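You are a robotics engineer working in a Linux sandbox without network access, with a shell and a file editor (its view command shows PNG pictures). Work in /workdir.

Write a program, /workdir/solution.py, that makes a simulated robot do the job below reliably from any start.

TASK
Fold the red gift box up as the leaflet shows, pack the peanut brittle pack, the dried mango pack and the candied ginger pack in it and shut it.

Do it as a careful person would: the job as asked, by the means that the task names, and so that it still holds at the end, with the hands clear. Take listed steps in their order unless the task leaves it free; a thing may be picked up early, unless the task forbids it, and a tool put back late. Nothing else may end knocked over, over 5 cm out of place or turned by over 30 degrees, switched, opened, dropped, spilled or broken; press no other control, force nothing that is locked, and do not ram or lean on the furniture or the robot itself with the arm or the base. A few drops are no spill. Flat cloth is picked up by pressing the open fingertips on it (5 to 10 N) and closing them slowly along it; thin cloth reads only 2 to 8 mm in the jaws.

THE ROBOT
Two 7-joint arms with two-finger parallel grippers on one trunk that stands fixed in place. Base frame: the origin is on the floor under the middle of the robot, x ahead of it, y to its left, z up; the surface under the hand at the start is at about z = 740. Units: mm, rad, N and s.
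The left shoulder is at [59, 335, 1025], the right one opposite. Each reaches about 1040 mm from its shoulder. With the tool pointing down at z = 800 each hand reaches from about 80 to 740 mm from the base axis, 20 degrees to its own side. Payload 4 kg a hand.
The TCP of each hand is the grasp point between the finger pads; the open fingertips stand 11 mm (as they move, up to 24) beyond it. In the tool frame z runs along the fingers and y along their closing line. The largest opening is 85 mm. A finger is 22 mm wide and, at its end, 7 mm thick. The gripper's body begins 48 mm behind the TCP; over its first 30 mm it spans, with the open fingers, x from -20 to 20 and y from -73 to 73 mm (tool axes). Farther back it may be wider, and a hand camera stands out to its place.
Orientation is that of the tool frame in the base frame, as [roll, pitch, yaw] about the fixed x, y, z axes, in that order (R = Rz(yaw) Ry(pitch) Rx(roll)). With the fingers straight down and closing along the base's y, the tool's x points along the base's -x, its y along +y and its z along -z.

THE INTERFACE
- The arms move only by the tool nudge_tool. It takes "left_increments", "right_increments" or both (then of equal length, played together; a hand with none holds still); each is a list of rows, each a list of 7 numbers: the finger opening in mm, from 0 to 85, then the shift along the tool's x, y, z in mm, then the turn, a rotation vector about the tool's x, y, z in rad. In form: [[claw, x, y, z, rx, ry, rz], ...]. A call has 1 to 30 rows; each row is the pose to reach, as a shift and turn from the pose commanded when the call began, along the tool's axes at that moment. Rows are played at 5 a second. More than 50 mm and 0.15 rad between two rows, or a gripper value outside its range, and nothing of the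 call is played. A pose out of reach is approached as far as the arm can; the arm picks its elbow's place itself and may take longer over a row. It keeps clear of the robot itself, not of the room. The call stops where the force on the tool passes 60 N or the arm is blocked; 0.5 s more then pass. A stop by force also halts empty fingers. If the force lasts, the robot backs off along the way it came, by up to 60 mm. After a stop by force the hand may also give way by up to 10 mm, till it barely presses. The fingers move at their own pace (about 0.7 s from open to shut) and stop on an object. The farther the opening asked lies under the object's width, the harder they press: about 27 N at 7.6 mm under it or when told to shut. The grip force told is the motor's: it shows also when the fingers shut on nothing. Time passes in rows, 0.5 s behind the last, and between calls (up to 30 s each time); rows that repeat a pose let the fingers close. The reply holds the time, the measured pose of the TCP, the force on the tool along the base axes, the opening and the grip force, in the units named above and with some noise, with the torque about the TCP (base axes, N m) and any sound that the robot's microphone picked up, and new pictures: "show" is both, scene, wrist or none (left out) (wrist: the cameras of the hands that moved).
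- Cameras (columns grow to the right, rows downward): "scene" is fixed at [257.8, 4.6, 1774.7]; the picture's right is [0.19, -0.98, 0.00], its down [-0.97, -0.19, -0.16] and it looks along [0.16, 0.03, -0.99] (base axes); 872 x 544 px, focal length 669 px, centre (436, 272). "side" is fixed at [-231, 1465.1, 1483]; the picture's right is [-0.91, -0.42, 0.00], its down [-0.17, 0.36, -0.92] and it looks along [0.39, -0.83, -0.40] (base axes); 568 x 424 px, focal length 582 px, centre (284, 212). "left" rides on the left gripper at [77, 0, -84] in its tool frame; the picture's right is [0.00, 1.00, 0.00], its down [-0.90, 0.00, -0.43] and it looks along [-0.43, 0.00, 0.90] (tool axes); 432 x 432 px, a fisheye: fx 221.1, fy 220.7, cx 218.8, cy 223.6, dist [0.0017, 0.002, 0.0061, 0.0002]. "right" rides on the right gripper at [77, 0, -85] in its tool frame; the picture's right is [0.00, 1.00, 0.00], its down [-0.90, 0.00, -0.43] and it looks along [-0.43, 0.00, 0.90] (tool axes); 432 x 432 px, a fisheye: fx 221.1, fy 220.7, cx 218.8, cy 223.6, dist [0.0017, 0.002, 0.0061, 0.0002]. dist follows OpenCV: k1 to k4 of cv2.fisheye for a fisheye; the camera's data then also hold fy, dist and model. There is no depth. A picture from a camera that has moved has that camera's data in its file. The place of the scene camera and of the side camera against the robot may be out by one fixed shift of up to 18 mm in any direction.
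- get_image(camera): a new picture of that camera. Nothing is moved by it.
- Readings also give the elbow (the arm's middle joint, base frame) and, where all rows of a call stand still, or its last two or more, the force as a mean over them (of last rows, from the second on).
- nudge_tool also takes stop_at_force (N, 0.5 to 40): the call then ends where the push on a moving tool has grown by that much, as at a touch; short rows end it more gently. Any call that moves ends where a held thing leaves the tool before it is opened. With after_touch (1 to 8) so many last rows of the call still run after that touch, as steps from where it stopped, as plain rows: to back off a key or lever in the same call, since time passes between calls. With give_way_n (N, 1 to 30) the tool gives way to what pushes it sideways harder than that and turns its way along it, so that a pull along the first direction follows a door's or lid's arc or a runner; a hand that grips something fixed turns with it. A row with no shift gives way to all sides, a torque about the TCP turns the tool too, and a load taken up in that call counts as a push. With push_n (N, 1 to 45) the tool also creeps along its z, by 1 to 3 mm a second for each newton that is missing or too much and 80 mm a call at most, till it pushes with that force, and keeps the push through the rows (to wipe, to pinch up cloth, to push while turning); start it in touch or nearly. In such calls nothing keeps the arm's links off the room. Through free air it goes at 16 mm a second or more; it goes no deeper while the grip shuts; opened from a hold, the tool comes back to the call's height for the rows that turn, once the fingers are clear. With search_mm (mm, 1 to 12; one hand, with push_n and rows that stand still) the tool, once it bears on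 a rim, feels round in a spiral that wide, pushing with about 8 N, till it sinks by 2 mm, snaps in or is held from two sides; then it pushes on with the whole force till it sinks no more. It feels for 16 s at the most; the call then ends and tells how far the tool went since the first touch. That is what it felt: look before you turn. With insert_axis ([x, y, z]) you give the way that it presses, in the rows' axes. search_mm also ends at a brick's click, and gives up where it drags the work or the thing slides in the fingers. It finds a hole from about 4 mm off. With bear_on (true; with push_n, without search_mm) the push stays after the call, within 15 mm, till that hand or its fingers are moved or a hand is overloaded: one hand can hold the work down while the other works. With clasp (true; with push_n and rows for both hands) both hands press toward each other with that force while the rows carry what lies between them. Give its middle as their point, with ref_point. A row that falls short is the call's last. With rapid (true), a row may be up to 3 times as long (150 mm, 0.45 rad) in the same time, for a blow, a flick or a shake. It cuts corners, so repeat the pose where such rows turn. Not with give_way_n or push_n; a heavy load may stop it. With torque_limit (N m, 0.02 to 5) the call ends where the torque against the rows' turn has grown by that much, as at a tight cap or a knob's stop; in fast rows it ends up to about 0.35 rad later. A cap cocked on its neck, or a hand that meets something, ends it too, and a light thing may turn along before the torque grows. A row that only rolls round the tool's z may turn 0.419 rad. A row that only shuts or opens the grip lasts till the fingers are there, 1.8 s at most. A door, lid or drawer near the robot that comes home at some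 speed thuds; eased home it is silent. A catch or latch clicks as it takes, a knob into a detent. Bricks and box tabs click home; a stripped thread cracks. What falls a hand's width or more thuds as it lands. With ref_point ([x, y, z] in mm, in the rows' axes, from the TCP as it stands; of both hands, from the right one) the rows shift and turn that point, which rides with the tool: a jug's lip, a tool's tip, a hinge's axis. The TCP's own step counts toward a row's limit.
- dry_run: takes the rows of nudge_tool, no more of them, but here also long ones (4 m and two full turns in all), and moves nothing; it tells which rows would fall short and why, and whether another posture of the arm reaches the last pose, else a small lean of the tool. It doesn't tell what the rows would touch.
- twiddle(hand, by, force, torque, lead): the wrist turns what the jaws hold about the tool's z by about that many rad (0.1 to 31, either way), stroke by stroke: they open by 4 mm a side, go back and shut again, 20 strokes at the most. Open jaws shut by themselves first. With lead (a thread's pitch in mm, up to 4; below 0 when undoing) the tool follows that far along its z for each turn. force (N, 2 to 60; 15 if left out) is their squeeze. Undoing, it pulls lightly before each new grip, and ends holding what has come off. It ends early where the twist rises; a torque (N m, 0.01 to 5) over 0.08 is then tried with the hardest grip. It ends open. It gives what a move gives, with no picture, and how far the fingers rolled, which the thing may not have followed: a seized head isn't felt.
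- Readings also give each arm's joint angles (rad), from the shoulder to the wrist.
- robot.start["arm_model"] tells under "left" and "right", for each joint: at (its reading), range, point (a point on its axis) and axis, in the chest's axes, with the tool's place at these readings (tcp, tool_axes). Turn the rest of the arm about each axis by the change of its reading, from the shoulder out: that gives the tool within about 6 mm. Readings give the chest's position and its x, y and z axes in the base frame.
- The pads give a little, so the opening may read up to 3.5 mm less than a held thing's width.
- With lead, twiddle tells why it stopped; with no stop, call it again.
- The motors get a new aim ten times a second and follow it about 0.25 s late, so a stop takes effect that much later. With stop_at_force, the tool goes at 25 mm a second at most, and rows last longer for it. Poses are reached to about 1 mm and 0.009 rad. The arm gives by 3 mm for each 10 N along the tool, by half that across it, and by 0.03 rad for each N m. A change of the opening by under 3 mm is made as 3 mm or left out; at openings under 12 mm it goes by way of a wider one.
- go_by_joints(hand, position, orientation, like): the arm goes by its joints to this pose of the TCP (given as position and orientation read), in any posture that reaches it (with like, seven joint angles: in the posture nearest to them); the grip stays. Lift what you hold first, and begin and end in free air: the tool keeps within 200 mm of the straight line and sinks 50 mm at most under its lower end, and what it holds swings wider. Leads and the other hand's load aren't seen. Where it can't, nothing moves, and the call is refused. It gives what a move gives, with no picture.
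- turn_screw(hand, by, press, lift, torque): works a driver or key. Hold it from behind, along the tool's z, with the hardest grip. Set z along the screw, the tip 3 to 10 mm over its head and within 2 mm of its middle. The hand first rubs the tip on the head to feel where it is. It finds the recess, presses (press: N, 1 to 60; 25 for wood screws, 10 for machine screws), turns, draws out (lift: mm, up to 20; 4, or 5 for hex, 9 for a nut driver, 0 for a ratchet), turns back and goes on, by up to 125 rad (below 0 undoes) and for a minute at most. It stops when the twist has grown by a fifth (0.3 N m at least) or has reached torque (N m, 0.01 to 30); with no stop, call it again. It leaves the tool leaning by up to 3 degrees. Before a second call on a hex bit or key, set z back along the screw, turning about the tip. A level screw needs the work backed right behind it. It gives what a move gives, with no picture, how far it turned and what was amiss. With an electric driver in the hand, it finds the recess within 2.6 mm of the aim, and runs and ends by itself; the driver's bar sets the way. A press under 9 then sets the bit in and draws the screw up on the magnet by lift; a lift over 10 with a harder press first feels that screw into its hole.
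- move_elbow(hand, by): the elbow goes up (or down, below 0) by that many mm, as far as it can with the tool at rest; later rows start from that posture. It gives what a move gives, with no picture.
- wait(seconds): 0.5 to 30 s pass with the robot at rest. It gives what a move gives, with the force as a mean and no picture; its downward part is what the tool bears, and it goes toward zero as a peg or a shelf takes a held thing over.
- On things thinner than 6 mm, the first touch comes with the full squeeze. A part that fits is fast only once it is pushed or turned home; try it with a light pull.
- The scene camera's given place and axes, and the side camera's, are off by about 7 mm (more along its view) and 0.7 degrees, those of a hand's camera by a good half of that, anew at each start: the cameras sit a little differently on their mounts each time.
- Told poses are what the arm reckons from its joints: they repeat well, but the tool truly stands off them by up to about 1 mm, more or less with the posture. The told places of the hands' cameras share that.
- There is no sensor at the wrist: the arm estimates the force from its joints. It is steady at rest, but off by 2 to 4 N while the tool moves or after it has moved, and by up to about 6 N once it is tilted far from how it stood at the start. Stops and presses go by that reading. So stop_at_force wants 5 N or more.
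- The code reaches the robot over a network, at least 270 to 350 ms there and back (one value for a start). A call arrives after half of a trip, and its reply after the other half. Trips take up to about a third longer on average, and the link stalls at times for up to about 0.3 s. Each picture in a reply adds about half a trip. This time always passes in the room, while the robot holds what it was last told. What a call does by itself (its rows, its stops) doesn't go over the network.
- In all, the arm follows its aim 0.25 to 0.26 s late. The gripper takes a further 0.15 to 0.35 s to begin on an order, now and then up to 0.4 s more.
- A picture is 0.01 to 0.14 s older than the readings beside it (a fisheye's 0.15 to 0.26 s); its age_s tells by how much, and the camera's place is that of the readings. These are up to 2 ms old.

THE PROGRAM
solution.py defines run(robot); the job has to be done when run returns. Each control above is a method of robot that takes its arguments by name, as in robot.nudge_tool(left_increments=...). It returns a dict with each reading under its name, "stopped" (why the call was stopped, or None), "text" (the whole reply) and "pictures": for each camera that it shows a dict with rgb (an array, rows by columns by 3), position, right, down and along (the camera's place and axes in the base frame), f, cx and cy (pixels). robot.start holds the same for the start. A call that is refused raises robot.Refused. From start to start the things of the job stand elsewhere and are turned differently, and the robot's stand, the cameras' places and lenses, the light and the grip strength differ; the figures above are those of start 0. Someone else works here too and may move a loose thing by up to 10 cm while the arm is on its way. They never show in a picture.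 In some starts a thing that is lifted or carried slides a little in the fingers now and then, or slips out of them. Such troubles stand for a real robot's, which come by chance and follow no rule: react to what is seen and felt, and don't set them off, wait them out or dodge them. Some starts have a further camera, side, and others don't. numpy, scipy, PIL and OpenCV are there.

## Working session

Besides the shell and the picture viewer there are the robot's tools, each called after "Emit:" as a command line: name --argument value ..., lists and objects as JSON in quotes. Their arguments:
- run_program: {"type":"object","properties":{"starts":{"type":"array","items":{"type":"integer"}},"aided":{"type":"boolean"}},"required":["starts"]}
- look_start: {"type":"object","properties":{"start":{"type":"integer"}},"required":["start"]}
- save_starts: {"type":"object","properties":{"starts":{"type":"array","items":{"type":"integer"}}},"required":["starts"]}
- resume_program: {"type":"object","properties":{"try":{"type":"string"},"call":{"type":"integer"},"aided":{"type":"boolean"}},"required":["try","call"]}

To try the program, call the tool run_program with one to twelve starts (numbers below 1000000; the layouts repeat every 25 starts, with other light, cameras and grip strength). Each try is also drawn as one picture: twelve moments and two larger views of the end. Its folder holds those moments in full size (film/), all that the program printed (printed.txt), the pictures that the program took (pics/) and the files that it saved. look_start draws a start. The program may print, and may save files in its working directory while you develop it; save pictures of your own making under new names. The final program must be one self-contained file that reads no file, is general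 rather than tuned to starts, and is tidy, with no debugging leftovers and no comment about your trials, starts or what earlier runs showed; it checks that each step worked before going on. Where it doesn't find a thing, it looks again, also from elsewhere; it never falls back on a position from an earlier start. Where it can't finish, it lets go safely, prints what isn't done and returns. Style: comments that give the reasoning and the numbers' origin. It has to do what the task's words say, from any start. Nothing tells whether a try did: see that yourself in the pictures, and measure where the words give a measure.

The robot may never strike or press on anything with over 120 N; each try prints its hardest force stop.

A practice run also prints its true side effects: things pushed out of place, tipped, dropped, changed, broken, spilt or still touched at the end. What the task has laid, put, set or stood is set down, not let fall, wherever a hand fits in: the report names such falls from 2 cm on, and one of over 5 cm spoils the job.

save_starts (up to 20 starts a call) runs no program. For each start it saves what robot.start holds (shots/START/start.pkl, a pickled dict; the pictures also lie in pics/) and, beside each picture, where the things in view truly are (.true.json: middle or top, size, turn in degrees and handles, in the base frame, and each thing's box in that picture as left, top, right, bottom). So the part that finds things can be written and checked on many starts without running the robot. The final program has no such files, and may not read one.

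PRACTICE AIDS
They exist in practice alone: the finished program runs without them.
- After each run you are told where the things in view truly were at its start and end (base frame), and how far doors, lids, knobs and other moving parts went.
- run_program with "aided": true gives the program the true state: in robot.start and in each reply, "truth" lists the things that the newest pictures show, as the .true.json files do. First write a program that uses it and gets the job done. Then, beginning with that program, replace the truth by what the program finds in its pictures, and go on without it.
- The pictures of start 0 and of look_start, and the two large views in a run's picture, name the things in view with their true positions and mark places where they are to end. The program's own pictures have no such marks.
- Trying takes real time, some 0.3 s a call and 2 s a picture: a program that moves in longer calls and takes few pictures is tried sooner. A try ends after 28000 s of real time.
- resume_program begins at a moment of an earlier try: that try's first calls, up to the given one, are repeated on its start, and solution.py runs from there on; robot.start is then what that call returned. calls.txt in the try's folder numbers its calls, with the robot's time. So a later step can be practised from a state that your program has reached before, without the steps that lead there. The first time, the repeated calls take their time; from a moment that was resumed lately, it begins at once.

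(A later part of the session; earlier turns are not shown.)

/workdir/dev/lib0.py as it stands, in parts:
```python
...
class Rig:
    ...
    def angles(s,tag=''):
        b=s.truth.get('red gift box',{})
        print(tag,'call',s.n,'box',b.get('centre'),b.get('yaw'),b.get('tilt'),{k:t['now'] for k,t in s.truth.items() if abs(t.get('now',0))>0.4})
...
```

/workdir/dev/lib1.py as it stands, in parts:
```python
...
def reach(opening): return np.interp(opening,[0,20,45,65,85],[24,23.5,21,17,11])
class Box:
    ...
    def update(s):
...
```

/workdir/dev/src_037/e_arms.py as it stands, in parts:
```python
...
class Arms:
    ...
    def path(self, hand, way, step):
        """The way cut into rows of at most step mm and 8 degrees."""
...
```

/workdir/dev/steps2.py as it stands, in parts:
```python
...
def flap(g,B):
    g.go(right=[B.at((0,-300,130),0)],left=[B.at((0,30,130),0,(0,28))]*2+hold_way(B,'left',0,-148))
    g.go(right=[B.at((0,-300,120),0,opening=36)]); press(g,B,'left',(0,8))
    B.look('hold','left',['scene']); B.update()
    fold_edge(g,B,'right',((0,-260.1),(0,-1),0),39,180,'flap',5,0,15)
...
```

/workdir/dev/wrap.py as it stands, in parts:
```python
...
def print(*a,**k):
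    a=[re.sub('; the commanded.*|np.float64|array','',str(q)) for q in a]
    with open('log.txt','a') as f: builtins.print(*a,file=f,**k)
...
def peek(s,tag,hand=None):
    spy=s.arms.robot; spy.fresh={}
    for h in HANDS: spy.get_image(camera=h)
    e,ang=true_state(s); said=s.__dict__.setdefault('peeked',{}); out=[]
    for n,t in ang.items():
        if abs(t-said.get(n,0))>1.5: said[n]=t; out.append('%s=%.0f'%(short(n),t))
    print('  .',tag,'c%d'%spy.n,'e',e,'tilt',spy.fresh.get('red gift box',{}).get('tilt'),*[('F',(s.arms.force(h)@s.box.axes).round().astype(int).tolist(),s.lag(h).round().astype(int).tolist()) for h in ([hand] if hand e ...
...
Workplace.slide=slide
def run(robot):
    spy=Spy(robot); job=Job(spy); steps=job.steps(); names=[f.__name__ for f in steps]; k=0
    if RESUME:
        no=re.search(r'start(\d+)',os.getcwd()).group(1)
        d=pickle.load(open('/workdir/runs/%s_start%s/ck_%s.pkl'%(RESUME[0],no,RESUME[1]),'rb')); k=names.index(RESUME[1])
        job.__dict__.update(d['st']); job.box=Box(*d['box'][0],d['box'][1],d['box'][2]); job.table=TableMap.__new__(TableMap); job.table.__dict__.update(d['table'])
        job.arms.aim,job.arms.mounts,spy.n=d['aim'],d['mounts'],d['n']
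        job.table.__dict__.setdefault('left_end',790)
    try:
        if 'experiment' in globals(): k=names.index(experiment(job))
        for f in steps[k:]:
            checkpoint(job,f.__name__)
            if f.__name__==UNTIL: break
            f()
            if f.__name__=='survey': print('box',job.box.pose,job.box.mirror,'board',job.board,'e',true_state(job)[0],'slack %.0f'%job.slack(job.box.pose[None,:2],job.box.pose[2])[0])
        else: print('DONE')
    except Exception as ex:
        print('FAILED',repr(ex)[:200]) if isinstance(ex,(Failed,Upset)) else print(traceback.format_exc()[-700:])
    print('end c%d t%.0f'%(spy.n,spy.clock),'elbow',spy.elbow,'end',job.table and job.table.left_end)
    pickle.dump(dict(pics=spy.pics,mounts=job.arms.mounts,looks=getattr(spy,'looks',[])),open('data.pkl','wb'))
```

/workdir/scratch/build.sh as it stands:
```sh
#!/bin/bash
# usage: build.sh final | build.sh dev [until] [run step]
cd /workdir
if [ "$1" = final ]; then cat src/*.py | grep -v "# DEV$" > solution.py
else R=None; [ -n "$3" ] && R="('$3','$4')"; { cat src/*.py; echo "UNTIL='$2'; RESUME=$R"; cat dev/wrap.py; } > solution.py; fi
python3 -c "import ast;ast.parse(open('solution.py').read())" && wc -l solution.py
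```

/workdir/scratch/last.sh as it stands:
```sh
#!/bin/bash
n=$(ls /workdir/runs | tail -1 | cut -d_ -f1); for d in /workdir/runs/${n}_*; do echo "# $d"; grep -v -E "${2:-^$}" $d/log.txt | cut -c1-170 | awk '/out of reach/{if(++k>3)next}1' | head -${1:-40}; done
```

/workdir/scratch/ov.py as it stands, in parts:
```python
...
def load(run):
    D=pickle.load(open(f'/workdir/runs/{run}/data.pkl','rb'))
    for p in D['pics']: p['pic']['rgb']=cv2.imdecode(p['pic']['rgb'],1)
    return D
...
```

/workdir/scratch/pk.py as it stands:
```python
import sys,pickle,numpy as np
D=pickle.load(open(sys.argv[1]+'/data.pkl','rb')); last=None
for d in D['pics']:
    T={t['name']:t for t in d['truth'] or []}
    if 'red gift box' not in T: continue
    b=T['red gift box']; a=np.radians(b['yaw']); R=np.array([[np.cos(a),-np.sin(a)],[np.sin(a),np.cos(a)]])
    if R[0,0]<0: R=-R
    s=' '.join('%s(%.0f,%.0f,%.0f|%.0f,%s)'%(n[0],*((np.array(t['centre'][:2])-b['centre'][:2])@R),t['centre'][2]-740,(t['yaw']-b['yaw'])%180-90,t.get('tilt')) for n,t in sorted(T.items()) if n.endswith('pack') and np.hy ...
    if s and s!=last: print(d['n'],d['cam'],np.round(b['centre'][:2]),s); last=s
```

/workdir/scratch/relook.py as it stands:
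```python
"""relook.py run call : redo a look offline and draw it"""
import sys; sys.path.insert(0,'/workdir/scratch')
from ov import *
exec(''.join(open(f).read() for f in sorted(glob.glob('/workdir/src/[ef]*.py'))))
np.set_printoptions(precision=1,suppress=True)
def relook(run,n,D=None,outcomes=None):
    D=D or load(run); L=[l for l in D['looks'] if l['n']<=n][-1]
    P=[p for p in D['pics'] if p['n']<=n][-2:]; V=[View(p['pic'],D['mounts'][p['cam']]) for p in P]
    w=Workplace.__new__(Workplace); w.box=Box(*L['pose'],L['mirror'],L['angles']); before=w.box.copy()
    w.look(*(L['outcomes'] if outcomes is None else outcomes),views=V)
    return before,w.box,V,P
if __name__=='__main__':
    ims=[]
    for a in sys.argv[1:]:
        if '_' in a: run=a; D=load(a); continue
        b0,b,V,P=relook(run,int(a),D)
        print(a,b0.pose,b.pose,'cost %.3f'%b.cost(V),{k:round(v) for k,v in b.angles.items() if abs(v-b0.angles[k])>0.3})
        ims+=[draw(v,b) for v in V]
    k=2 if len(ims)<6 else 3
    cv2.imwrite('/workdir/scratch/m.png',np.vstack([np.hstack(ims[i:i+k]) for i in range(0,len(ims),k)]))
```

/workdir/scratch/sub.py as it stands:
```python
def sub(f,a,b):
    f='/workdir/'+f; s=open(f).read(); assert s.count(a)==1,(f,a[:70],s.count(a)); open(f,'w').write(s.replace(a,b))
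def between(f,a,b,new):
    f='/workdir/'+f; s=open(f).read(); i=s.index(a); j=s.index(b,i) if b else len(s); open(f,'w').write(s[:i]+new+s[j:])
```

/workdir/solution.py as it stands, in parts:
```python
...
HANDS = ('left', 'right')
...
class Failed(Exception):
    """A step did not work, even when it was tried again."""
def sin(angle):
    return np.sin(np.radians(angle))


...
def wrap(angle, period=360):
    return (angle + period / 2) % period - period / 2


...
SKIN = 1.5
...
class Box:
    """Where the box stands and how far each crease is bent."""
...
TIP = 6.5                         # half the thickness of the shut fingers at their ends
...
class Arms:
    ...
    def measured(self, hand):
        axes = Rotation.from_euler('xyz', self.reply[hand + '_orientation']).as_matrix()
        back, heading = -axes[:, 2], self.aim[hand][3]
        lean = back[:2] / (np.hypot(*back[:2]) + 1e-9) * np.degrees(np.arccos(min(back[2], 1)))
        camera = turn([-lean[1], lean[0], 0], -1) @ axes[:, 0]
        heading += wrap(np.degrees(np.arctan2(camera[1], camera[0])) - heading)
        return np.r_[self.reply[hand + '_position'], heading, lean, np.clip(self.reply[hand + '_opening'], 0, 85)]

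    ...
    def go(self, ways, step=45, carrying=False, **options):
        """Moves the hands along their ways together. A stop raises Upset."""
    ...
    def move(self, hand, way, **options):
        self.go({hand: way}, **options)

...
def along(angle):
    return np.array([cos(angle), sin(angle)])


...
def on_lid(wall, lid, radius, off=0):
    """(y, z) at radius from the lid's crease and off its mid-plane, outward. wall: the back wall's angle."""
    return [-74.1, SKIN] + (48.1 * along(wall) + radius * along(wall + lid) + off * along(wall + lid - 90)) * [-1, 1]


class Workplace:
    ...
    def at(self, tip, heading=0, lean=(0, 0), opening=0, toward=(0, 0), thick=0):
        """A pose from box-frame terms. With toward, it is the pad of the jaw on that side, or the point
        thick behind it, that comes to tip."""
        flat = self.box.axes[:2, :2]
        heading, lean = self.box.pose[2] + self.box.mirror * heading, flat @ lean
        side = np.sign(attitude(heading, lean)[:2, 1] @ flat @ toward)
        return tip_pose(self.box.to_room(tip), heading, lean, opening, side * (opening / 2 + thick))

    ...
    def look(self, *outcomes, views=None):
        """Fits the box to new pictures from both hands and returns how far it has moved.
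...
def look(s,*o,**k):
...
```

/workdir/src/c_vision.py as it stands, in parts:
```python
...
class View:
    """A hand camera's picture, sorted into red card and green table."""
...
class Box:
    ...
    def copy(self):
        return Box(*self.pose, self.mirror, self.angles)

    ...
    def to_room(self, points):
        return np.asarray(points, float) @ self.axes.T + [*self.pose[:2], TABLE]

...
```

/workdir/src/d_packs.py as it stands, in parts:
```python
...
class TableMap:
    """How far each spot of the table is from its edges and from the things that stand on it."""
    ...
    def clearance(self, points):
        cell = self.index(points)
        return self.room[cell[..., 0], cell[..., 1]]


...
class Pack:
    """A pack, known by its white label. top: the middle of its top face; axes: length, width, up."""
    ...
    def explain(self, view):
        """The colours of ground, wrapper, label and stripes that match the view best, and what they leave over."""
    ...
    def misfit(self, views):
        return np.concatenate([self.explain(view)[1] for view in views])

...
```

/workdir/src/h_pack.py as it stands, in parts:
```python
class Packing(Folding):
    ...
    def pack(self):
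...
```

View /workdir/scratch/m.png

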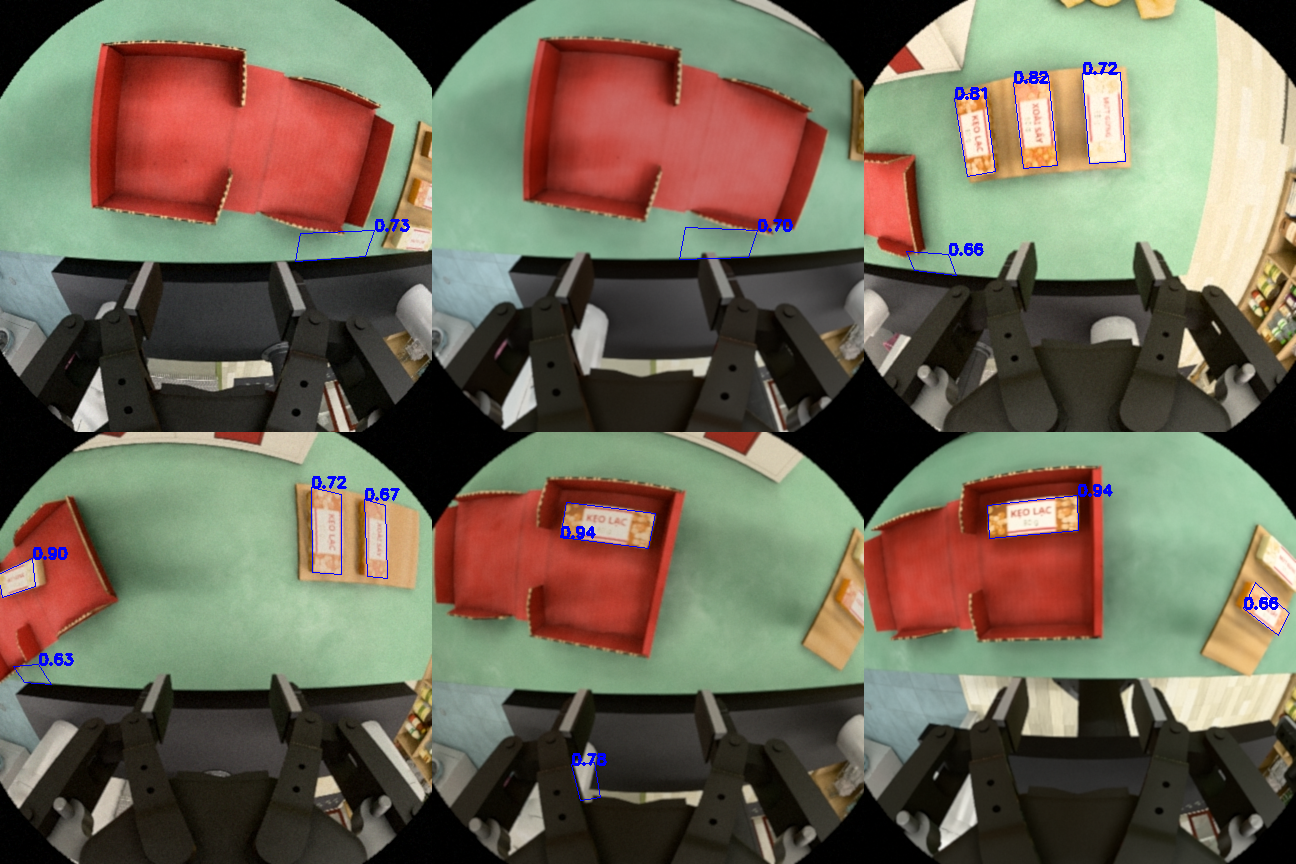

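```bash
cd /workdir; PYTHONPATH=scratch python3 - <<'E'
from sub import *
between('src/d_packs.py',"        neutral, bright = np.ptp(label)","            pack.score = np.sqrt",'''        white = np.ptp(label) < 0.45 and label[0] > label[1] - 0.11 and label[2] > ground[2] + 0.15
        yellow = wrapper[0] - wrapper[2] > label[0] - label[2] and wrapper[0] > label[0] - 0.35
        striped = stripes[0] - stripes[1] > label[0] - label[1] + 0.04 and stripes[0] > label[0] - 0.6
        if white and yellow and striped:
''')
E
cat > /tmp/cs.py <<'E'
import sys; sys.path.insert(0,'/workdir/scratch')
from ov import *
np.set_printoptions(precision=2,suppress=True,linewidth=150)
for run in sorted(glob.glob('/workdir/runs/03[67]_*')):
    D=load(run.split('/')[-1]); X=[]
    for p in D['pics'][3:9:2]+D['pics'][-60::3]:
        v=View(p['pic'],D['mounts'][p['cam']])
        for t in p['truth']:
            if 'pack' in t['name']:
                q=Pack(np.add(t['centre'],[0,0,10]),t['yaw'])
                if (q.misfit([v])**2).sum()<0.45:
                    g,w,l,s=np.log(np.maximum(q.explain(v)[0],0)+8); X.append([l[0]-l[1],np.ptp(l),s[0]-s[1]-l[0]+l[1],s[0]-l[0],w[0]-l[0]])
    if X: print(run[-9:],len(X),np.min(X,0),np.max(X,0))
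E
python3 /tmp/cs.py; python3 scratch/evpack.py '036_*' '037_*'
```

```text
36_start0 28 [-0.01  0.    0.15 -0.28 -0.74] [ 0.05  0.1   0.8  -0.03 -0.  ]
6_start13 17 [ 0.02  0.05 -0.   -0.32 -1.01] [ 0.12  0.2   0.99 -0.01 -0.  ]
36_start2 21 [ 0.04  0.1   0.15 -0.22 -0.55] [ 0.12  0.23  0.73 -0.05 -0.01]
6_start20 24 [ 0.02  0.06  0.16 -0.16 -0.29] [ 0.12  0.22  0.61 -0.05 -0.01]
6_start21 31 [-0.02  0.01 -0.01 -0.33 -0.82] [ 0.1   0.16  0.82 -0.02 -0.02]
6_start22 19 [ 0.02  0.04  0.05 -0.28 -0.42] [ 0.11  0.19  0.44 -0.02 -0.01]
7_start13 11 [ 0.02  0.06  0.08 -0.33 -0.44] [ 0.11  0.21  1.15 -0.01 -0.02]
7_start16 26 [ 0.03  0.09  0.13 -0.16 -0.38] [ 0.12  0.23  0.59 -0.02 -0.02]
7_start18 8 [ 0.04  0.08  0.17 -0.28 -0.41] [ 0.15  0.22  0.54 -0.02 -0.03]
37_start2 17 [ 0.05  0.13  0.11 -0.2  -0.35] [ 0.12  0.24  0.58 -0.03  0.05]
7_start21 18 [-0.03  0.02 -0.   -0.15 -0.2 ] [ 0.05  0.1   0.45 -0.03  0.02]
37_start5 14 [ 0.04  0.06 -0.01 -0.07 -0.09] [ 0.07  0.1   0.23 -0.04 -0.02]
37_start9 33 [ 0.01  0.01  0.1  -0.15 -0.18] [ 0.14  0.25  0.51 -0.02 -0.02]
141 xy [1.4 2.6 7.1] z [-7.6 -2.7 -0.5  1.7  3.9] yaw [0.5 1.4 2.8] score 0.64 t 3.3
036_start21 313  false [ 262.2 -669.3  763.9] 0.61 0
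037_start16 264 drie ok [-1.5 -7.  -6. ] 0.66 0
037_start16 241 drie ok [-1.4 -6.2 -5.5] 0.66 0
037_start18 296 cand ok [ 2.2 -0.5 -7.6] 0.78 0
037_start9 354 cand ok [-2.9 -4.4  3.9] 0.92 0
037_start9 327 cand ok [-2.7 -4.8  2.9] 0.92 0
037_start9 308 cand ok [-2.6 -4.6  2.7] 0.92 0
```

```bash
cd /workdir; PYTHONPATH=scratch python3 - <<'E'
from sub import *
sub('src/d_packs.py',"wrapper[0] > label[0] - 0.35","wrapper[0] > label[0] - 0.6")
sub('dev/wrap.py',"def run(robot):\n",'''def jump(job,run,call):
    """state after the look that ended at this call of that run"""
    no=re.search(r'start(\\d+)',os.getcwd()).group(1); D=pickle.load(open('/workdir/runs/%s_start%s/data.pkl'%(run,no),'rb'))
    L=[l for l in D['looks'] if l['n']>call][0]; job.box=Box(*L['pose'],L['mirror'],L['angles']); job.arms.robot.n=call
    for h in HANDS: job.arms.aim[h][3]=job.box.pose[2]; job.arms.aim[h]=job.arms.measured(h); job.arms.aim[h][6]=0
def run(robot):
''')
E
cat > dev/exp.py <<'E'
def experiment(job):
    jump(job,'037',354); self=job; arms=job.arms
    def pusher(y, z, lean=45): return self.at((0, y, z), 90, (0, -lean))
    def lift(wall): return pusher(*(on_lid(wall, 0, 138, SKIN) + 12 * along(-55) - 11 * along(35)), 35)
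    def push(wall, lid, radius, lean=45): return pusher(*on_lid(wall, lid, radius, SKIN + 11 * abs(sin(wall + lid + lean)) - 5 * (lid > 20)), lean)
    def tucker(y, z): return self.at((0, y - 2.5, z), 0, (0, 45), 0, (0, -1), TIP)
    arms.go({self.back: [pusher(-270, 190, 10), pusher(-292, 100, 22)], self.front: [self.at((0, 120, 170), 0, (0, 30)), tucker(105, 80)]})
    self.peek('start')
    arms.move(self.front, [tucker(88, 42), tucker(76.5, 42)], step=20)
    for tag,way in (('down',[pusher(-290, 12, 28)]),('l24',[lift(w) for w in (8,16,24)]),('l48',[lift(w) for w in (32,40,48)]),('54',[push(54, 8, 118, 40)]),('62',[push(62, 12, 100)]),('76',[push(76, 16, 80)]),('87',[push(87, 22, 65)]),('89',[push(89, 35, 58)])):
        arms.move(self.back,way,step=18); self.peek(tag,self.back)
    raise Failed('exp')
E
scratch/build.sh dev none 037 close_box; python3 - <<'E'
s=open('/workdir/solution.py').read(); open('/workdir/solution.py','w').write(s+open('/workdir/dev/exp.py').read())
E
sed -n 352,356p runs/037_start2/calls.txt
```

```text
1359 solution.py
352 727.5 s nudge_tool
353 727.9 s get_image
354 728.5 s get_image
355 733.8 s nudge_tool
356 734.1 s get_image
```

Emit:
resume_program --try "037_start2" --call 354 --aided true

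```text
start 2: the program ran to its end; ended at 759 s after 28 calls; force stops 0; side effects: gift box front is still touched; gift box lid is still touched; picture: runs/038_start2/film.png
truly, at the start (base frame, mm): red gift box middle [337.0, 224.0, 741.0], turned 4.0 degrees; peanut brittle pack middle [291.0, -127.0, 758.0], turned -113.0 degrees; red gift box inside top [337.0, 226.0, 743.0], turned 4.0 degrees; dried mango pack middle [363.0, -157.0, 758.0], turned -113.0 degrees; candied ginger pack middle [435.0, -187.0, 758.0], turned -113.0 degrees; gift box leaflet middle [674.0, 181.0, 873.0], turned -109.0 degrees; red gift box right side middle [453.0, 232.0, 741.0], turned to 0.0 degrees (shut 90.0, open 0.0); sweets board middle [363.0, -157.0, 744.0], turned -113.0 degrees; red gift box right back ear middle [446.0, 329.0, 741.0], turned to 0.0 degrees (shut 90.0, open 0.0); yellow t-shirt middle [691.0, -267.0, 772.0], its own corners (two of the hem, then the upper outer ends) [[589.0, -294.0, 742.0], [678.0, -309.0, 741.0], [764.0, -339.0, 743.0], [653.0, -174.0, 741.0]], the middle of its top edge [787.0, -233.0, 749.0], 23% lying open; red gift box right front ear middle [459.0, 132.0, 741.0], turned to -0.0 degrees (shut 90.0, open 0.0); red gift box back wall middle [331.0, 322.0, 741.0], turned to -0.0 degrees (shut 90.0, open 0.0); red gift box front wall middle [344.0, 126.0, 741.0], turned to -0.0 degrees (shut 90.0, open 0.0); red gift box right lid wing middle [429.0, 425.0, 741.0], turned to 0.0 degrees (shut 90.0, open 0.0); red gift box wall top middle [346.0, 98.0, 741.0], turned to -0.0 degrees (shut 90.0, open 0.0); red gift box inner wall middle [347.0, 72.0, 741.0], turned to 0.0 degrees (shut 90.0, open 0.0)
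truly, at the end (base frame, mm): red gift box middle [392.0, 245.0, 741.0], turned -12.0 degrees; peanut brittle pack middle [446.0, 221.0, 753.0], turned -102.0 degrees; red gift box inside top [392.0, 247.0, 743.0], turned -12.0 degrees; dried mango pack middle [404.0, 245.0, 753.0], turned -102.0 degrees; candied ginger pack middle [333.0, 246.0, 753.0], turned -104.0 degrees; red gift box wall top middle [377.0, 177.0, 789.0], turned to 90.8 degrees (shut 90.0, open 0.0); red gift box lid middle [403.0, 299.0, 827.0], turned to 84.4 degrees (shut 90.0, open 0.0); red gift box front wall middle [376.0, 173.0, 766.0], turned to 90.5 degrees (shut 90.0, open 0.0); red gift box inner wall middle [378.0, 180.0, 766.0], turned to 88.4 degrees (shut 90.0, open 0.0); red gift box right front ear middle [437.0, 163.0, 765.0], turned to 90.0 degrees (shut 90.0, open 0.0); red gift box left front ear middle [317.0, 189.0, 765.0], turned to 90.0 degrees (shut 90.0, open 0.0); red gift box lid flap middle [389.0, 234.0, 865.0], turned to 75.9 degrees (shut 90.0, open 0.0); red gift box left lid wing middle [327.0, 303.0, 819.0], turned to 129.3 degrees (shut 90.0, open 0.0); red gift box right lid wing middle [474.0, 271.0, 819.0], turned to 129.2 degrees (shut 90.0, open 0.0); red gift box back wall middle [410.0, 333.0, 760.0], turned to 51.4 degrees (shut 90.0, open 0.0); red gift box left back ear middle [337.0, 315.0, 765.0], turned to 121.9 degrees (shut 90.0, open 0.0)
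truly, parts that move: red gift box right side turns from 90 (shut) to 0 (open) degrees: 0 at the start, 0 to 160.1 on the way, 89.3 at the end; red gift box right back ear turns from 90 (shut) to 0 (open) degrees: 0 at the start, -76 to 150.4 on the way, 83.5 at the end; red gift box right front ear turns from 90 (shut) to 0 (open) degrees: -0 at the start, -76.1 to 147.8 on the way, 90 at the end; red gift box back wall turns from 90 (shut) to 0 (open) degrees: -0 at the start, -0.6 to 82.5 on the way, 51.4 at the end; red gift box front wall turns from 90 (shut) to 0 (open) degrees: -0 at the start, -0.1 to 90.6 on the way, 90.5 at the end; red gift box right lid wing turns from 90 (shut) to 0 (open) degrees: 0 at the start, 0 to 164.1 on the way, 129.2 at the end; red gift box wall top turns from 90 (shut) to 0 (open) degrees: -0 at the start, -0.9 to 92.3 on the way, 90.8 at the end; red gift box inner wall turns from 90 (shut) to 0 (open) degrees: 0 at the start, 0 to 124.3 on the way, 88.4 at the end
```

```bash
cd /workdir; scratch/last.sh 30
```

```text
# /workdir/runs/038_start2
  . start c357 e [-1.3 -1.4  0.2] tilt 0 ('F', [-1, 0, -2], [0, 0, 0]) ('F', [-1, 2, -1], [1, 0, 0]) fl=76 Nwg=95 Fwg=94
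  . down c361 e [-1.3 -1.4  0.2] tilt 0 ('F', [0, 2, 1], [-1, -1, -1]) 
  . l24 c364 e [-0.7  4.6  0. ] tilt 0 ('F', [0, -8, 2], [-1, -6, 2]) fl=89
  . l48 c367 e [-1.   5.   0.4] tilt 0 ('F', [-1, -8, 5], [-1, -5, 3]) fl=98 L=25
  . 54 c370 e [-0.3  3.1  0.4] tilt 0 ('F', [2, -2, 3], [0, -2, 2]) fl=82 L=54
  . 62 c373 e [-0.5  2.5  0.7] tilt 0 ('F', [0, 0, 1], [0, 0, 0]) fl=76 L=82
  . 76 c376 e [-0.7  0.6  0.4] tilt 0 ('F', [0, 0, -1], [-1, 0, -1]) L=75 bw=31
  . 87 c379 e [0.6 3.8] tilt 0 ('F', [-3, -10, 17], [0, -7, 6]) Fwg=96 bw=45 Nbe=121
  . 89 c382 e [0.6 3.8] tilt 0 ('F', [0, -2, 7], [-1, -1, 1]) L=84 Nwg=129 Fwg=129 bw=51
FAILED Failed('exp')
end c382 t758 elbow (586.0, 'experiment') end 785.0
```

```bash
cd /workdir
sed -n '/def raise_back_wall/,/def shut_lid/p' runs/036_start0/solution.py; sed -n '/def close_box/,/def steps/p' runs/036_start0/solution.py; grep -A12 "lifted" runs/036_start21/log.txt | cut -c1-150 | head -14; grep -E "^ c2[4-9][0-9]|^ c3" runs/037_start5/dbg.txt | cut -c1-80 | head -12; grep -E "^lift|^press" runs/037_start5/dbg.txt | tail -8;  grep -B8 -A6 "c26[0-9] " runs/037_start4/dbg.txt | cut -c1-100 | head -30
```

```text
    def raise_back_wall(self, _):
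        """Pushed from behind, the lid would bend at its own crease first and its wings would meet the
        ears. So the back wall's crease is broken beforehand, by pulling the lid up taut by its flap."""
        arms, hand = self.arms, self.back

        def grip(wall, lean, opening=0, up=14, pull=0):
            return self.at((0, *(on_lid(wall, 0, 137.9 + pull) + up * along(90 - lean))), 0, (0, lean), opening)

        rest = self.box.angles['back wall'] + 0.74 * self.box.angles['lid']     # as seen from the lower crease
        lean = np.clip(rest + self.box.angles['flap'] - 90, -40, 10)
        self.hold(self.front, (0, -15), [grip(rest, lean, 40, 120), grip(rest, lean, 40, 70)], height=23, force=12)
        arms.move(hand, [grip(rest, lean, 40), *[grip(rest, lean)] * 5], step=25)
        if arms.reply[hand + '_opening'] < 1.5:
            raise Upset('the flap is not in the fingers')
        arms.move(hand, [grip(wall, -5, pull=2) for wall in np.linspace(rest, 88, 15)], step=25)
        self.peek('lifted', hand)  # DEV
        arms.wait(5)
        # That has bent the flap straight, so on the way down the hand tips over and folds it to 130 again.
        arms.move(hand, [grip(wall, np.interp(wall, [10, 70], [50, -5])) for wall in np.linspace(84, 10, 14)], step=25)
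        self.peek('refolded', hand)  # DEV
        arms.wait(3)
        arms.move(hand, [grip(wall, lean) for wall, lean in ((12, 30), (14, 12), (15, -2))]
                  + [grip(15, -2, opening) for opening in (8, 8, 15, 15, 30, 30, 60, 60)] + [grip(15, -2, 60, 80)])

    def shut_lid(self, attempt):
    def close_box(self):
        def angle(name):
            return self.box.angles[name]

        def shut():
            if angle('back wall') + angle('lid') < 165:
                return False
            self.stand_back(70, 190)                  # only from low down does a gap show over the walls
            self.look({'back wall': 89, 'lid': 90}, {'back wall': 87, 'lid': 84})
            return angle('back wall') + angle('lid') > 174

        self.step('raising the back wall', self.raise_back_wall,
                  lambda: angle('back wall') + angle('lid') > 9 and angle('flap') > 57,
                  {'back wall': 15, 'lid': 2, 'flap': 70}, {'back wall': 15, 'lid': 2, 'flap': 40})
        self.box.angles.update({f'{end} back ear': 88 for end in ENDS.values()})
        self.step('shutting the lid', self.shut_lid, shut, {'back wall': 88, 'lid': 90, 'flap': 90},
                  {'back wall': 84, 'lid': 72, 'flap': 90}, {'back wall': 78, 'lid': 55, 'flap': 65},
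                  {'back wall': 52, 'lid': 50, 'flap': 60}, height=280)

    def steps(self):
  . lifted c348 e [ 0.5 -1.  -0.5] tilt 0 ('F', [3, -1, -7], [-2, -3, -2]) fl=-4 wt=90 bw=82 Nbe=89 Fbe=89
  TEXT c350 right hand out of reach, approached as far as the arm can: row 11 (row 11: joint 4, 6 at its end (1 is at the shoulder); short by 
  . refolded c352 e [ 0.7 -1.7 -0.2] tilt 0 ('F', [2, 3, -2], [0, 0, 0]) fl=85 bw=32 Nbe=84
 c358 t699 cost0.00 mv3 e-0.7,-0.7 bw=16/20 fl=33/36
  . lifted c371 e [ 0.2 -1.1 -0.8] tilt 0 ('F', [4, -1, -2], [-1, -4, -1]) fl=-3 bw=83 Nbe=89
  TEXT c373 right hand out of reach, approached as far as the arm can: row 11 (row 11: joint 4, 6 at its end (1 is at the shoulder); short by 
  . refolded c375 e [ 0.4 -1.4 -0.4] tilt 0 ('F', [4, 1, -1], [0, 0, 0]) fl=86 bw=32 Nbe=84
 c381 t740 cost0.00 mv3 e-1.1,-1.4 
  . lifted c394 e [ 0.8 -1.4 -0.7] tilt 0 ('F', [5, 0, -1], [-1, -4, -2]) fl=-3 bw=83 Nbe=89
  TEXT c396 right hand out of reach, approached as far as the arm can: row 11 (row 11: joint 4, 6 at its end (1 is at the shoulder); short by 
  . refolded c398 e [ 1.4 -0.9 -0.6] tilt 0 ('F', [6, 1, -1], [0, 0, 0]) fl=86 bw=32 Nbe=84
 c404 t783 cost0.00 mv6 e-0.9,-1.1 
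  TEXT c415 right hand out of reach, approached as far as the arm can: row 19 (row 19: joint 4 at its end (1 is at the shoulder); short by 7.0
  . lifted c417 e [-0.3 -1.5 -0.6] tilt 1 ('F', [1, 0, -7], [0, 0, 0]) fl=-2 bw=82 Nbe=89
 c33 t62 cost0.03 mv2 e-1.2,1.0,0.2 
 c251 t468 cost0.01 mv3 e-1.6,0.8,0.2 Fwg=79
 c254 t473 cost0.02 mv2 e-0.5,1.5,-0.1 Fwg=79/74
 c260 t480 cost0.03 mv1 e-0.1,1.7,-0.1 
 c268 t506 cost0.01 mv3 e-1.9,0.8,0.2 Fwg=85
 c271 t512 cost0.02 mv2 e-0.6,1.5,-0.1 Fwg=85/81
 c277 t518 cost0.02 mv0 e-0.1,1.6,-0.0 
 c285 t543 cost0.01 mv2 e-1.5,0.9,0.3 
 c288 t548 cost0.02 mv2 e-0.7,1.7,-0.1 
 c294 t555 cost0.02 mv0 e-0.6,1.8,-0.1 
 c302 t581 cost0.01 mv3 e-2.1,0.5,0.3 
 c305 t586 cost0.02 mv2 e-0.8,1.2,0.0 
press depth 31 [ -9.5 -13.7  37.9] [ 0.1  5.3 29.8]
press depth 17 [-3.2  1.3 32.9] [-1.1 -3.5 14.3]
lift right u 10 F 12 lag 7.2
lift right u 11 F 12 lag 8.5
press depth 18 [-4.6 -2.3 32. ] [-1.2 -4.5 14.8]
press depth 19 [-3.7  1.5 33.9] [ 0.1 -3.8 15.8]
press depth 19 [-2.1 -1.9 33.4] [-0.5 -3.6 15.2]
press depth 19 [-3.8  0.  34.3] [-0.5 -4.3 16.2]
 c232 t411 cost0.04 mv0 e-0.5,1.5,-0.1 
press depth 31 [-4.6 -5.8 26.4] [-0.3 -7.  29. ]
 c238 t418 cost0.05 mv2 e0.4,0.5,-0.0 
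lift left u 10 F 8 lag 8.3
lift left u 12 F 11 lag 9.2
 c251 t451 cost0.03 mv4 e-1.1,0.5,0.3 Fwg=96/95
 c254 t456 cost0.03 mv1 e-0.5,0.5,-0.0 
press depth 31 [-2.8 -5.7 22.5] [ 0.1 -7.1 29.1]
 c260 t462 cost0.02 mv1 e-0.9,0.4,0.4 
 c267 t473 cost0.03 mv2 e-0.8,0.1,-0.2 
 c270 t478 cost0.03 mv1 e-0.1,0.9,0.1 
press depth 31 [-4.5 -6.1 25.6] [ 0.3 -7.2 29.1]
 c279 t491 cost0.05 mv2 e-0.5,0.5,0.2 
 c282 t496 cost0.03 mv1 e-1.0,0.8,0.2 
press depth 31 [-6.8 -7.3 25.1] [ 0.4 -7.4 29. ]
 c291 t510 cost0.02 mv1 e-1.3,0.5,0.2 
```

View /workdir/runs/037_start4/film.png

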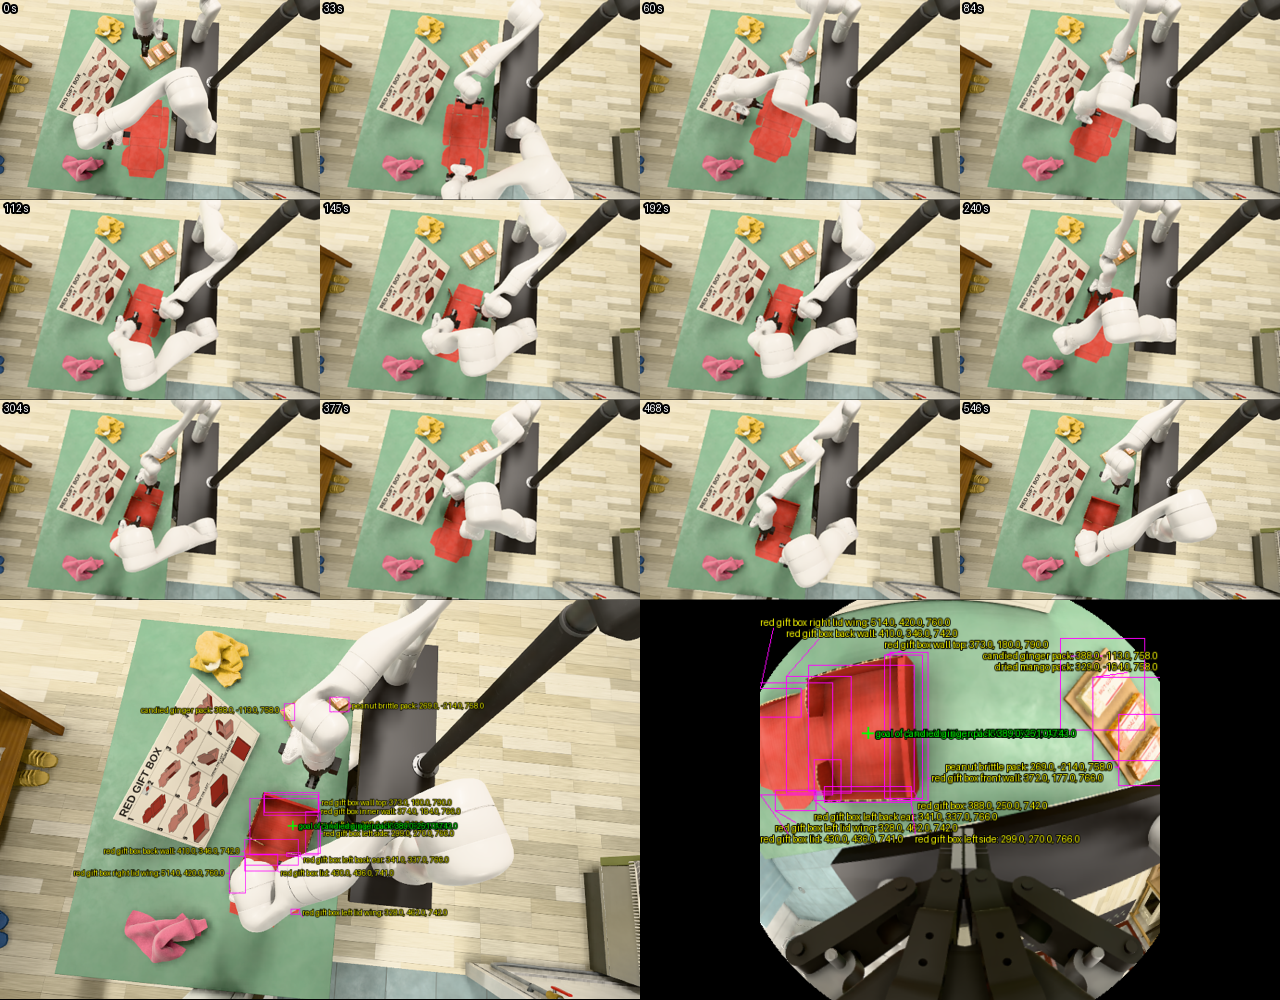

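```bash
cd /workdir; grep -h -o -E "[FN]wg=[0-9/]+" runs/03[0-4]_start5/log.txt | tr '\n' ' '; grep -h -i "wing" runs/031_start5/log.txt | cut -c1-200| head -3; sed -n '261,264p' runs/037_start4/calls.txt; python3 - <<'E'
import pickle,sys
sys.path.insert(0,'/workdir/scratch')
from ov import *
ims=[]
for run,ns in (('037_start4',(259,260,256)),('037_start5',(276,277,285))):
    D=load(run)
    for n in ns:
        p=[p for p in D['pics'] if p['n']==n][0]; ims.append(p['pic']['rgb'][:,:,::-1])
print([(p['n'],[t['now'] for t in p['truth'] if 'left lid wing' in t['name']]) for p in D['pics'] if p['n']>240 and p['cam']=='right'])
cv2.imwrite('/workdir/scratch/m.png',np.vstack([np.hstack(ims[:3]),np.hstack(ims[3:])]))
E
```

```text
Nwg=96/94 Fwg=97 Nwg=94 Fwg=93 Nwg=92 Fwg=90 Nwg=94 Fwg=93 Nwg=91 Fwg=89 Fwg=97/90 Nwg=88 Nwg=87 Nwg=96/87 261 464.4 s nudge_tool
262 465.9 s nudge_tool
263 467.5 s nudge_tool
264 469.7 s nudge_toolTraceback (most recent call last):
  File "<stdin>", line 8, in <module>
IndexError: list index out of range
```

View /workdir/scratch/m.png

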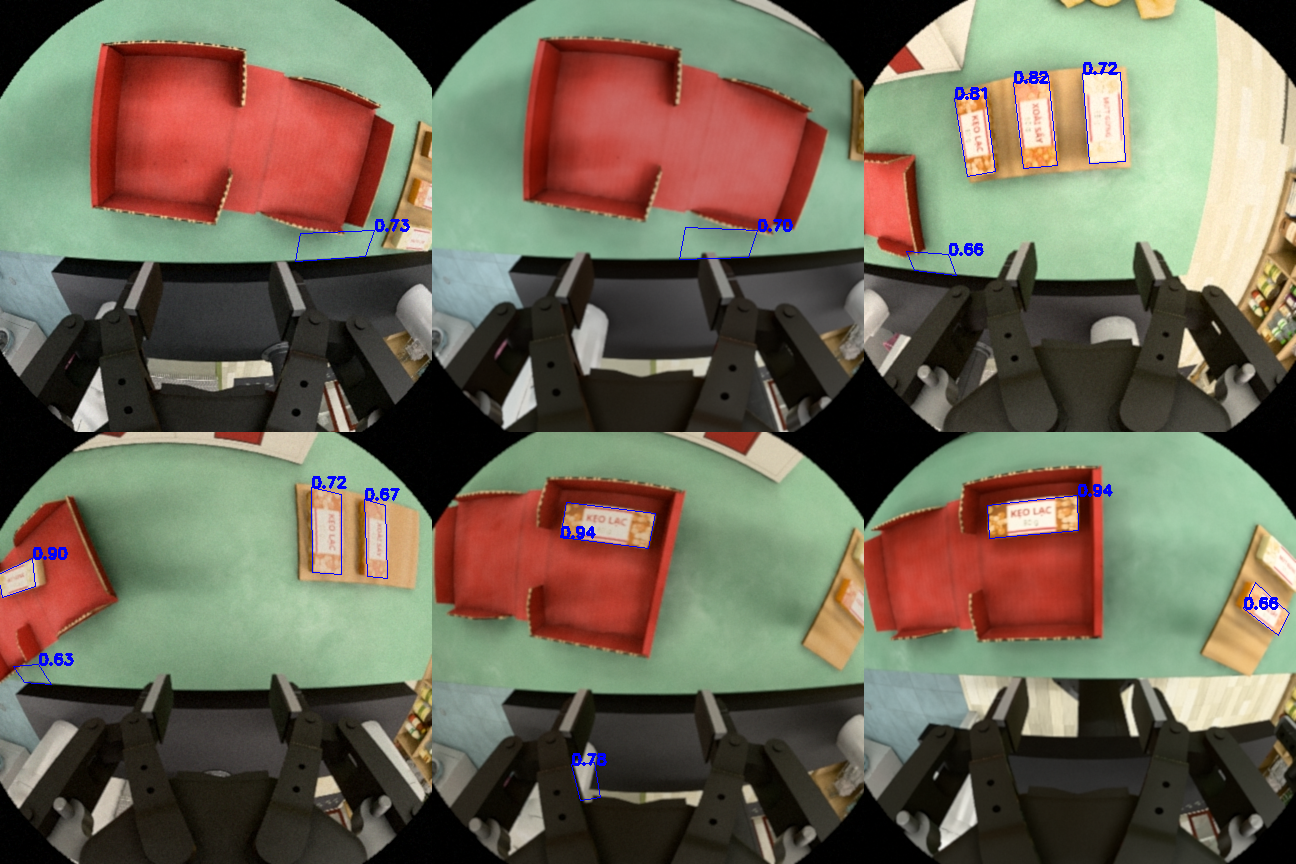

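```bash
cd /workdir; cat > scratch/pics.py <<'E'
"""pics.py run n n ... : the pictures taken at or just before those calls"""
import sys; sys.path.insert(0,'/workdir/scratch')
from ov import *
ims=[]
for a in sys.argv[1:]:
    if '_' in a: D=load(a); continue
    p=[p for p in D['pics'] if p['n']<=int(a)][-1]; im=p['pic']['rgb'][:,:,::-1].copy(); cv2.putText(im,str(p['n'])+p['cam'][0],(5,20),0,0.6,(0,255,255),2); ims.append(im)
k=3 if len(ims)>4 or len(ims)==3 else 2
while len(ims)%k: ims.append(ims[0]*0)
cv2.imwrite('/workdir/scratch/m.png',np.vstack([np.hstack(ims[i:i+k]) for i in range(0,len(ims),k)]))
E
python3 scratch/pics.py 037_start4 259 260 037_start5 277; python3 - <<'E'
import pickle,sys
sys.path.insert(0,'/workdir/scratch')
from ov import *
D=load('037_start5')
print([(p['n'],[t['now'] for t in p['truth'] if 'left lid wing' in t['name']]) for p in D['pics'] if p['n']>230])
E
sed -n '240,251p' runs/037_start5/calls.txt | tr '\n' ';'; grep -A14 "c232" runs/037_start5/dbg.txt | cut -c1-90;  grep -E "^lift" runs/037_start4/dbg.txt | head -12
```

```text
[(231, [0.0]), (232, [0.0]), (237, [0.0]), (238, [0.0]), (250, []), (251, []), (253, [74.3]), (254, [74.3]), (259, [74.3]), (260, [74.3]), (267, []), (268, []), (270, [81.1]), (271, [81.1]), (276, [81.1]), (277, [81.1]), (284, []), (285, []), (287, [82.5]), (288, [82.5]), (293, [82.5]), (294, [82.5]), (301, []), (302, []), (304, [82.5]), (305, [82.5]), (311, [82.5]), (312, [82.5]), (319, []), (320, [])]
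240 438.6 s nudge_tool;241 440.0 s nudge_tool;242 442.0 s nudge_tool;243 445.0 s nudge_tool;244 447.8 s nudge_tool;245 453.8 s nudge_tool;246 456.7 s wait;247 462.1 s nudge_tool;248 464.1 s nudge_tool;249 467.5 s nudge_tool;250 467.9 s get_image;251 468.4 s get_image; c232 t428 cost0.02 mv1 e-0.9,1.5,0.0 
press depth 17 [-3.2  1.3 32.9] [-1.1 -3.5 14.3]
 c238 t435 cost0.02 mv1 e-0.5,1.8,-0.1 
lift right u 10 F 12 lag 7.2
lift right u 11 F 12 lag 8.5
 c251 t468 cost0.01 mv3 e-1.6,0.8,0.2 Fwg=79
 c254 t473 cost0.02 mv2 e-0.5,1.5,-0.1 Fwg=79/74
press depth 18 [-4.6 -2.3 32. ] [-1.2 -4.5 14.8]
 c260 t480 cost0.03 mv1 e-0.1,1.7,-0.1 
 c268 t506 cost0.01 mv3 e-1.9,0.8,0.2 Fwg=85
 c271 t512 cost0.02 mv2 e-0.6,1.5,-0.1 Fwg=85/81
press depth 19 [-3.7  1.5 33.9] [ 0.1 -3.8 15.8]
 c277 t518 cost0.02 mv0 e-0.1,1.6,-0.0 
 c285 t543 cost0.01 mv2 e-1.5,0.9,0.3 
 c288 t548 cost0.02 mv2 e-0.7,1.7,-0.1 
lift left u 10 F 11 lag 7.8
lift left u 11 F 12 lag 8.5
lift right u 10 F 6 lag 8.2
lift right u 12 F 9 lag 10.3
lift right u 10 F 3 lag 3.3
lift right u 15 F 5 lag 4.4
lift right u 20 F 6 lag 5.9
lift right u 10 F 3 lag 2.9
lift right u 15 F 5 lag 4.2
lift right u 20 F 5 lag 5.8
lift right u 10 F 9 lag 7.3
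lift right u 12 F 12 lag 9.1
```

View /workdir/scratch/m.png

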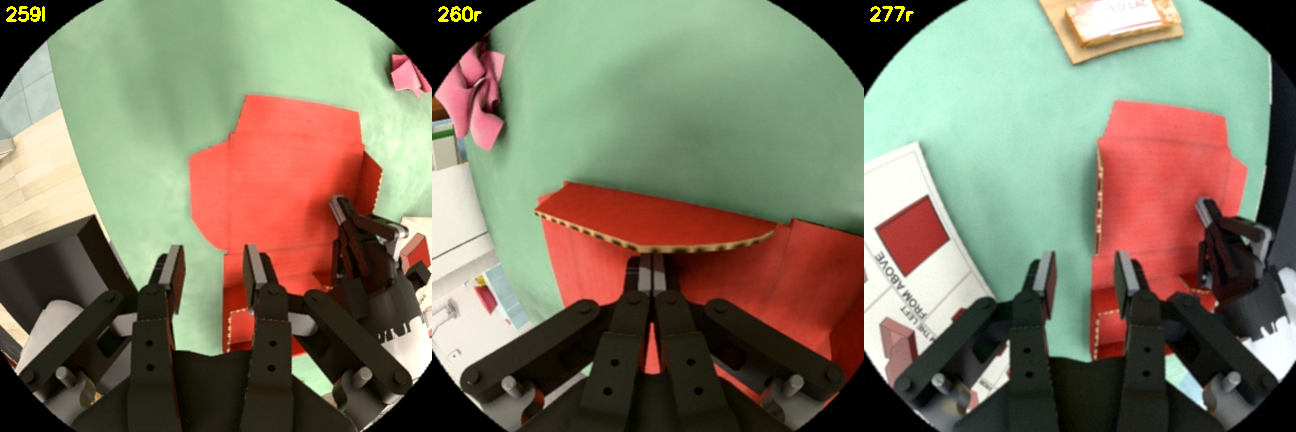

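```bash
cd /workdir; grep -h -B1 -A1 "was moved" runs/036_*/log.txt | cut -c1-120 | head -12; for r in 036_start0 036_start20 036_start22 037_start2 037_start13 037_start18 037_start9; do python3 scratch/pk.py runs/$r 2>&1 | tail -1 | cut -c1-160; done; python3 - <<'E'
import sys; sys.path.insert(0,'/workdir/scratch')
from relook import *
for run in ('036_start0','036_start20','036_start22','037_start16'):
    D=load(run); n=D['looks'][-2]['n']; b0,b,V,P=relook(run,n,D); print(run,n,{k:round(b.angles[k],1) for k in ('back wall','lid','flap')},[(t['name'][-6:],t['now']) for p in P for t in p['truth'] if t['name'][-6:] in ('k wall','ox lid')])
E
grep -B3 -A3 "u 10 F 3" runs/037_start4/dbg.txt | cut -c1-80 | head -9
```

```text
396 left [425. 297.] c(-53,-4,13|1,0) d(13,-3,13|-1,0) p(56,-5,13|-1,0)
389 left [389. 194.] c(-52,-4,13|-1,0) d(16,-6,13|0,0) p(58,-4,13|0,0)
409 left [403. 319.] c(-54,-5,13|1,0) d(14,-7,13|-2,0) p(56,-8,13|-2,0)
427 left [386. 176.] c(-57,-13,13|0,0) d(14,-13,13|1,0) p(63,-12,13|0,0)
446 left [478.  43.] c(-43,4,13|-6,0) d(12,4,13|-2,0) p(60,2,13|-2,0)
465 left [422. 247.] c(-58,12,13|0,0) d(8,2,13|-1,0) p(52,12,13|-1,0)
418 left [331. 405.] c(-57,-3,13|2,0) d(50,-2,13|1,0) p(7,-12,13|1,0)
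036_start0 403 {'back wall': np.float64(88.6), 'lid': np.float64(83.7), 'flap': np.float64(89.8)} [('k wall', 89.0), ('ox lid', 93.7), ('k wall', 89.0), ('ox lid', 93.7)]
036_start20 390 {'back wall': np.float64(86.8), 'lid': np.float64(90.4), 'flap': np.float64(90.0)} [('k wall', 88.3), ('ox lid', 94.4), ('k wall', 88.3), ('ox lid', 94.4)]
036_start22 416 {'back wall': np.float64(86.8), 'lid': np.float64(88.6), 'flap': np.float64(90.0)} [('k wall', 87.5), ('ox lid', 94.4), ('k wall', 87.5), ('ox lid', 94.4)]
037_start16 375 {'back wall': np.float64(86.4), 'lid': np.float64(82.9), 'flap': np.float64(95.2)} [('ox lid', 83.0), ('k wall', 86.4), ('ox lid', 83.0), ('k wall', 86.4)]
 c73 t145 cost0.04 mv2 e1.1,0.7,0.3 
press depth 18 [-4.  -3.5 35.9] [-0.3  3.  14.7]
 c80 t152 cost0.04 mv1 e1.2,0.4,0.3 
lift right u 10 F 3 lag 3.3
lift right u 15 F 5 lag 4.4
lift right u 20 F 6 lag 5.9
 c91 t171 cost0.04 mv1 e0.3,0.3,0.2 
 c94 t177 cost0.04 mv2 e1.2,0.2,0.3 
press depth 17 [-4.8 -2.9 35.2] [-0.4  3.9 13.5]
```

```bash
cd /workdir; python3 scratch/pics.py 037_start4 80 91 94; python3 - <<'E'
import sys; sys.path.insert(0,'/workdir/scratch')
from relook import *
d=pickle.load(open('/workdir/runs/037_start4/ck_fold_ears.pkl','rb')); T=TableMap.__new__(TableMap); T.__dict__.update(d['table']); b=Box(*d['box'][0],d['box'][1])
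print(b.pose,T.yaw,[T.clearance(b.to_room(p)) for p in ((-162,-25,0),(-162,25,0),(-149,-192,0),(174,-192,0),(190,25,0))])
E
grep -E "^ c(7|8|9|10|11|12)[0-9] " runs/037_start4/dbg.txt | cut -c1-90; sed -n '81,89p' runs/037_start4/calls.txt | tr '\n' ';'
```

```text
[387.6 247.7 -13.1] 0.04465261592580728 [np.float32(36.0), np.float32(24.0), np.float32(87.0), np.float32(56.344193), np.float32(12.0)]
 c70 t140 cost0.03 mv1 e0.3,0.8,0.2 Ns=-37/83 Nfe=39/-41 Nbe=0/-42
 c73 t145 cost0.04 mv2 e1.1,0.7,0.3 
 c80 t152 cost0.04 mv1 e1.2,0.4,0.3 
 c91 t171 cost0.04 mv1 e0.3,0.3,0.2 
 c94 t177 cost0.04 mv2 e1.2,0.2,0.3 
 c101 t184 cost0.04 mv0 e1.3,0.1,0.3 
 c112 t203 cost0.03 mv2 e-0.0,0.7,-0.1 Ns=85/83 Nfe=-39/-40 Nbe=-37/-41
 c115 t208 cost0.03 mv1 e-0.2,1.3,-0.1 
 c122 t215 cost0.02 mv2 e-0.1,2.5,0.3 
81 154.7 s nudge_tool;82 156.3 s nudge_tool;83 157.7 s nudge_tool;84 158.9 s nudge_tool;85 160.2 s nudge_tool;86 163.3 s nudge_tool;87 165.3 s nudge_tool;88 167.7 s nudge_tool;89 171.3 s nudge_tool;
```

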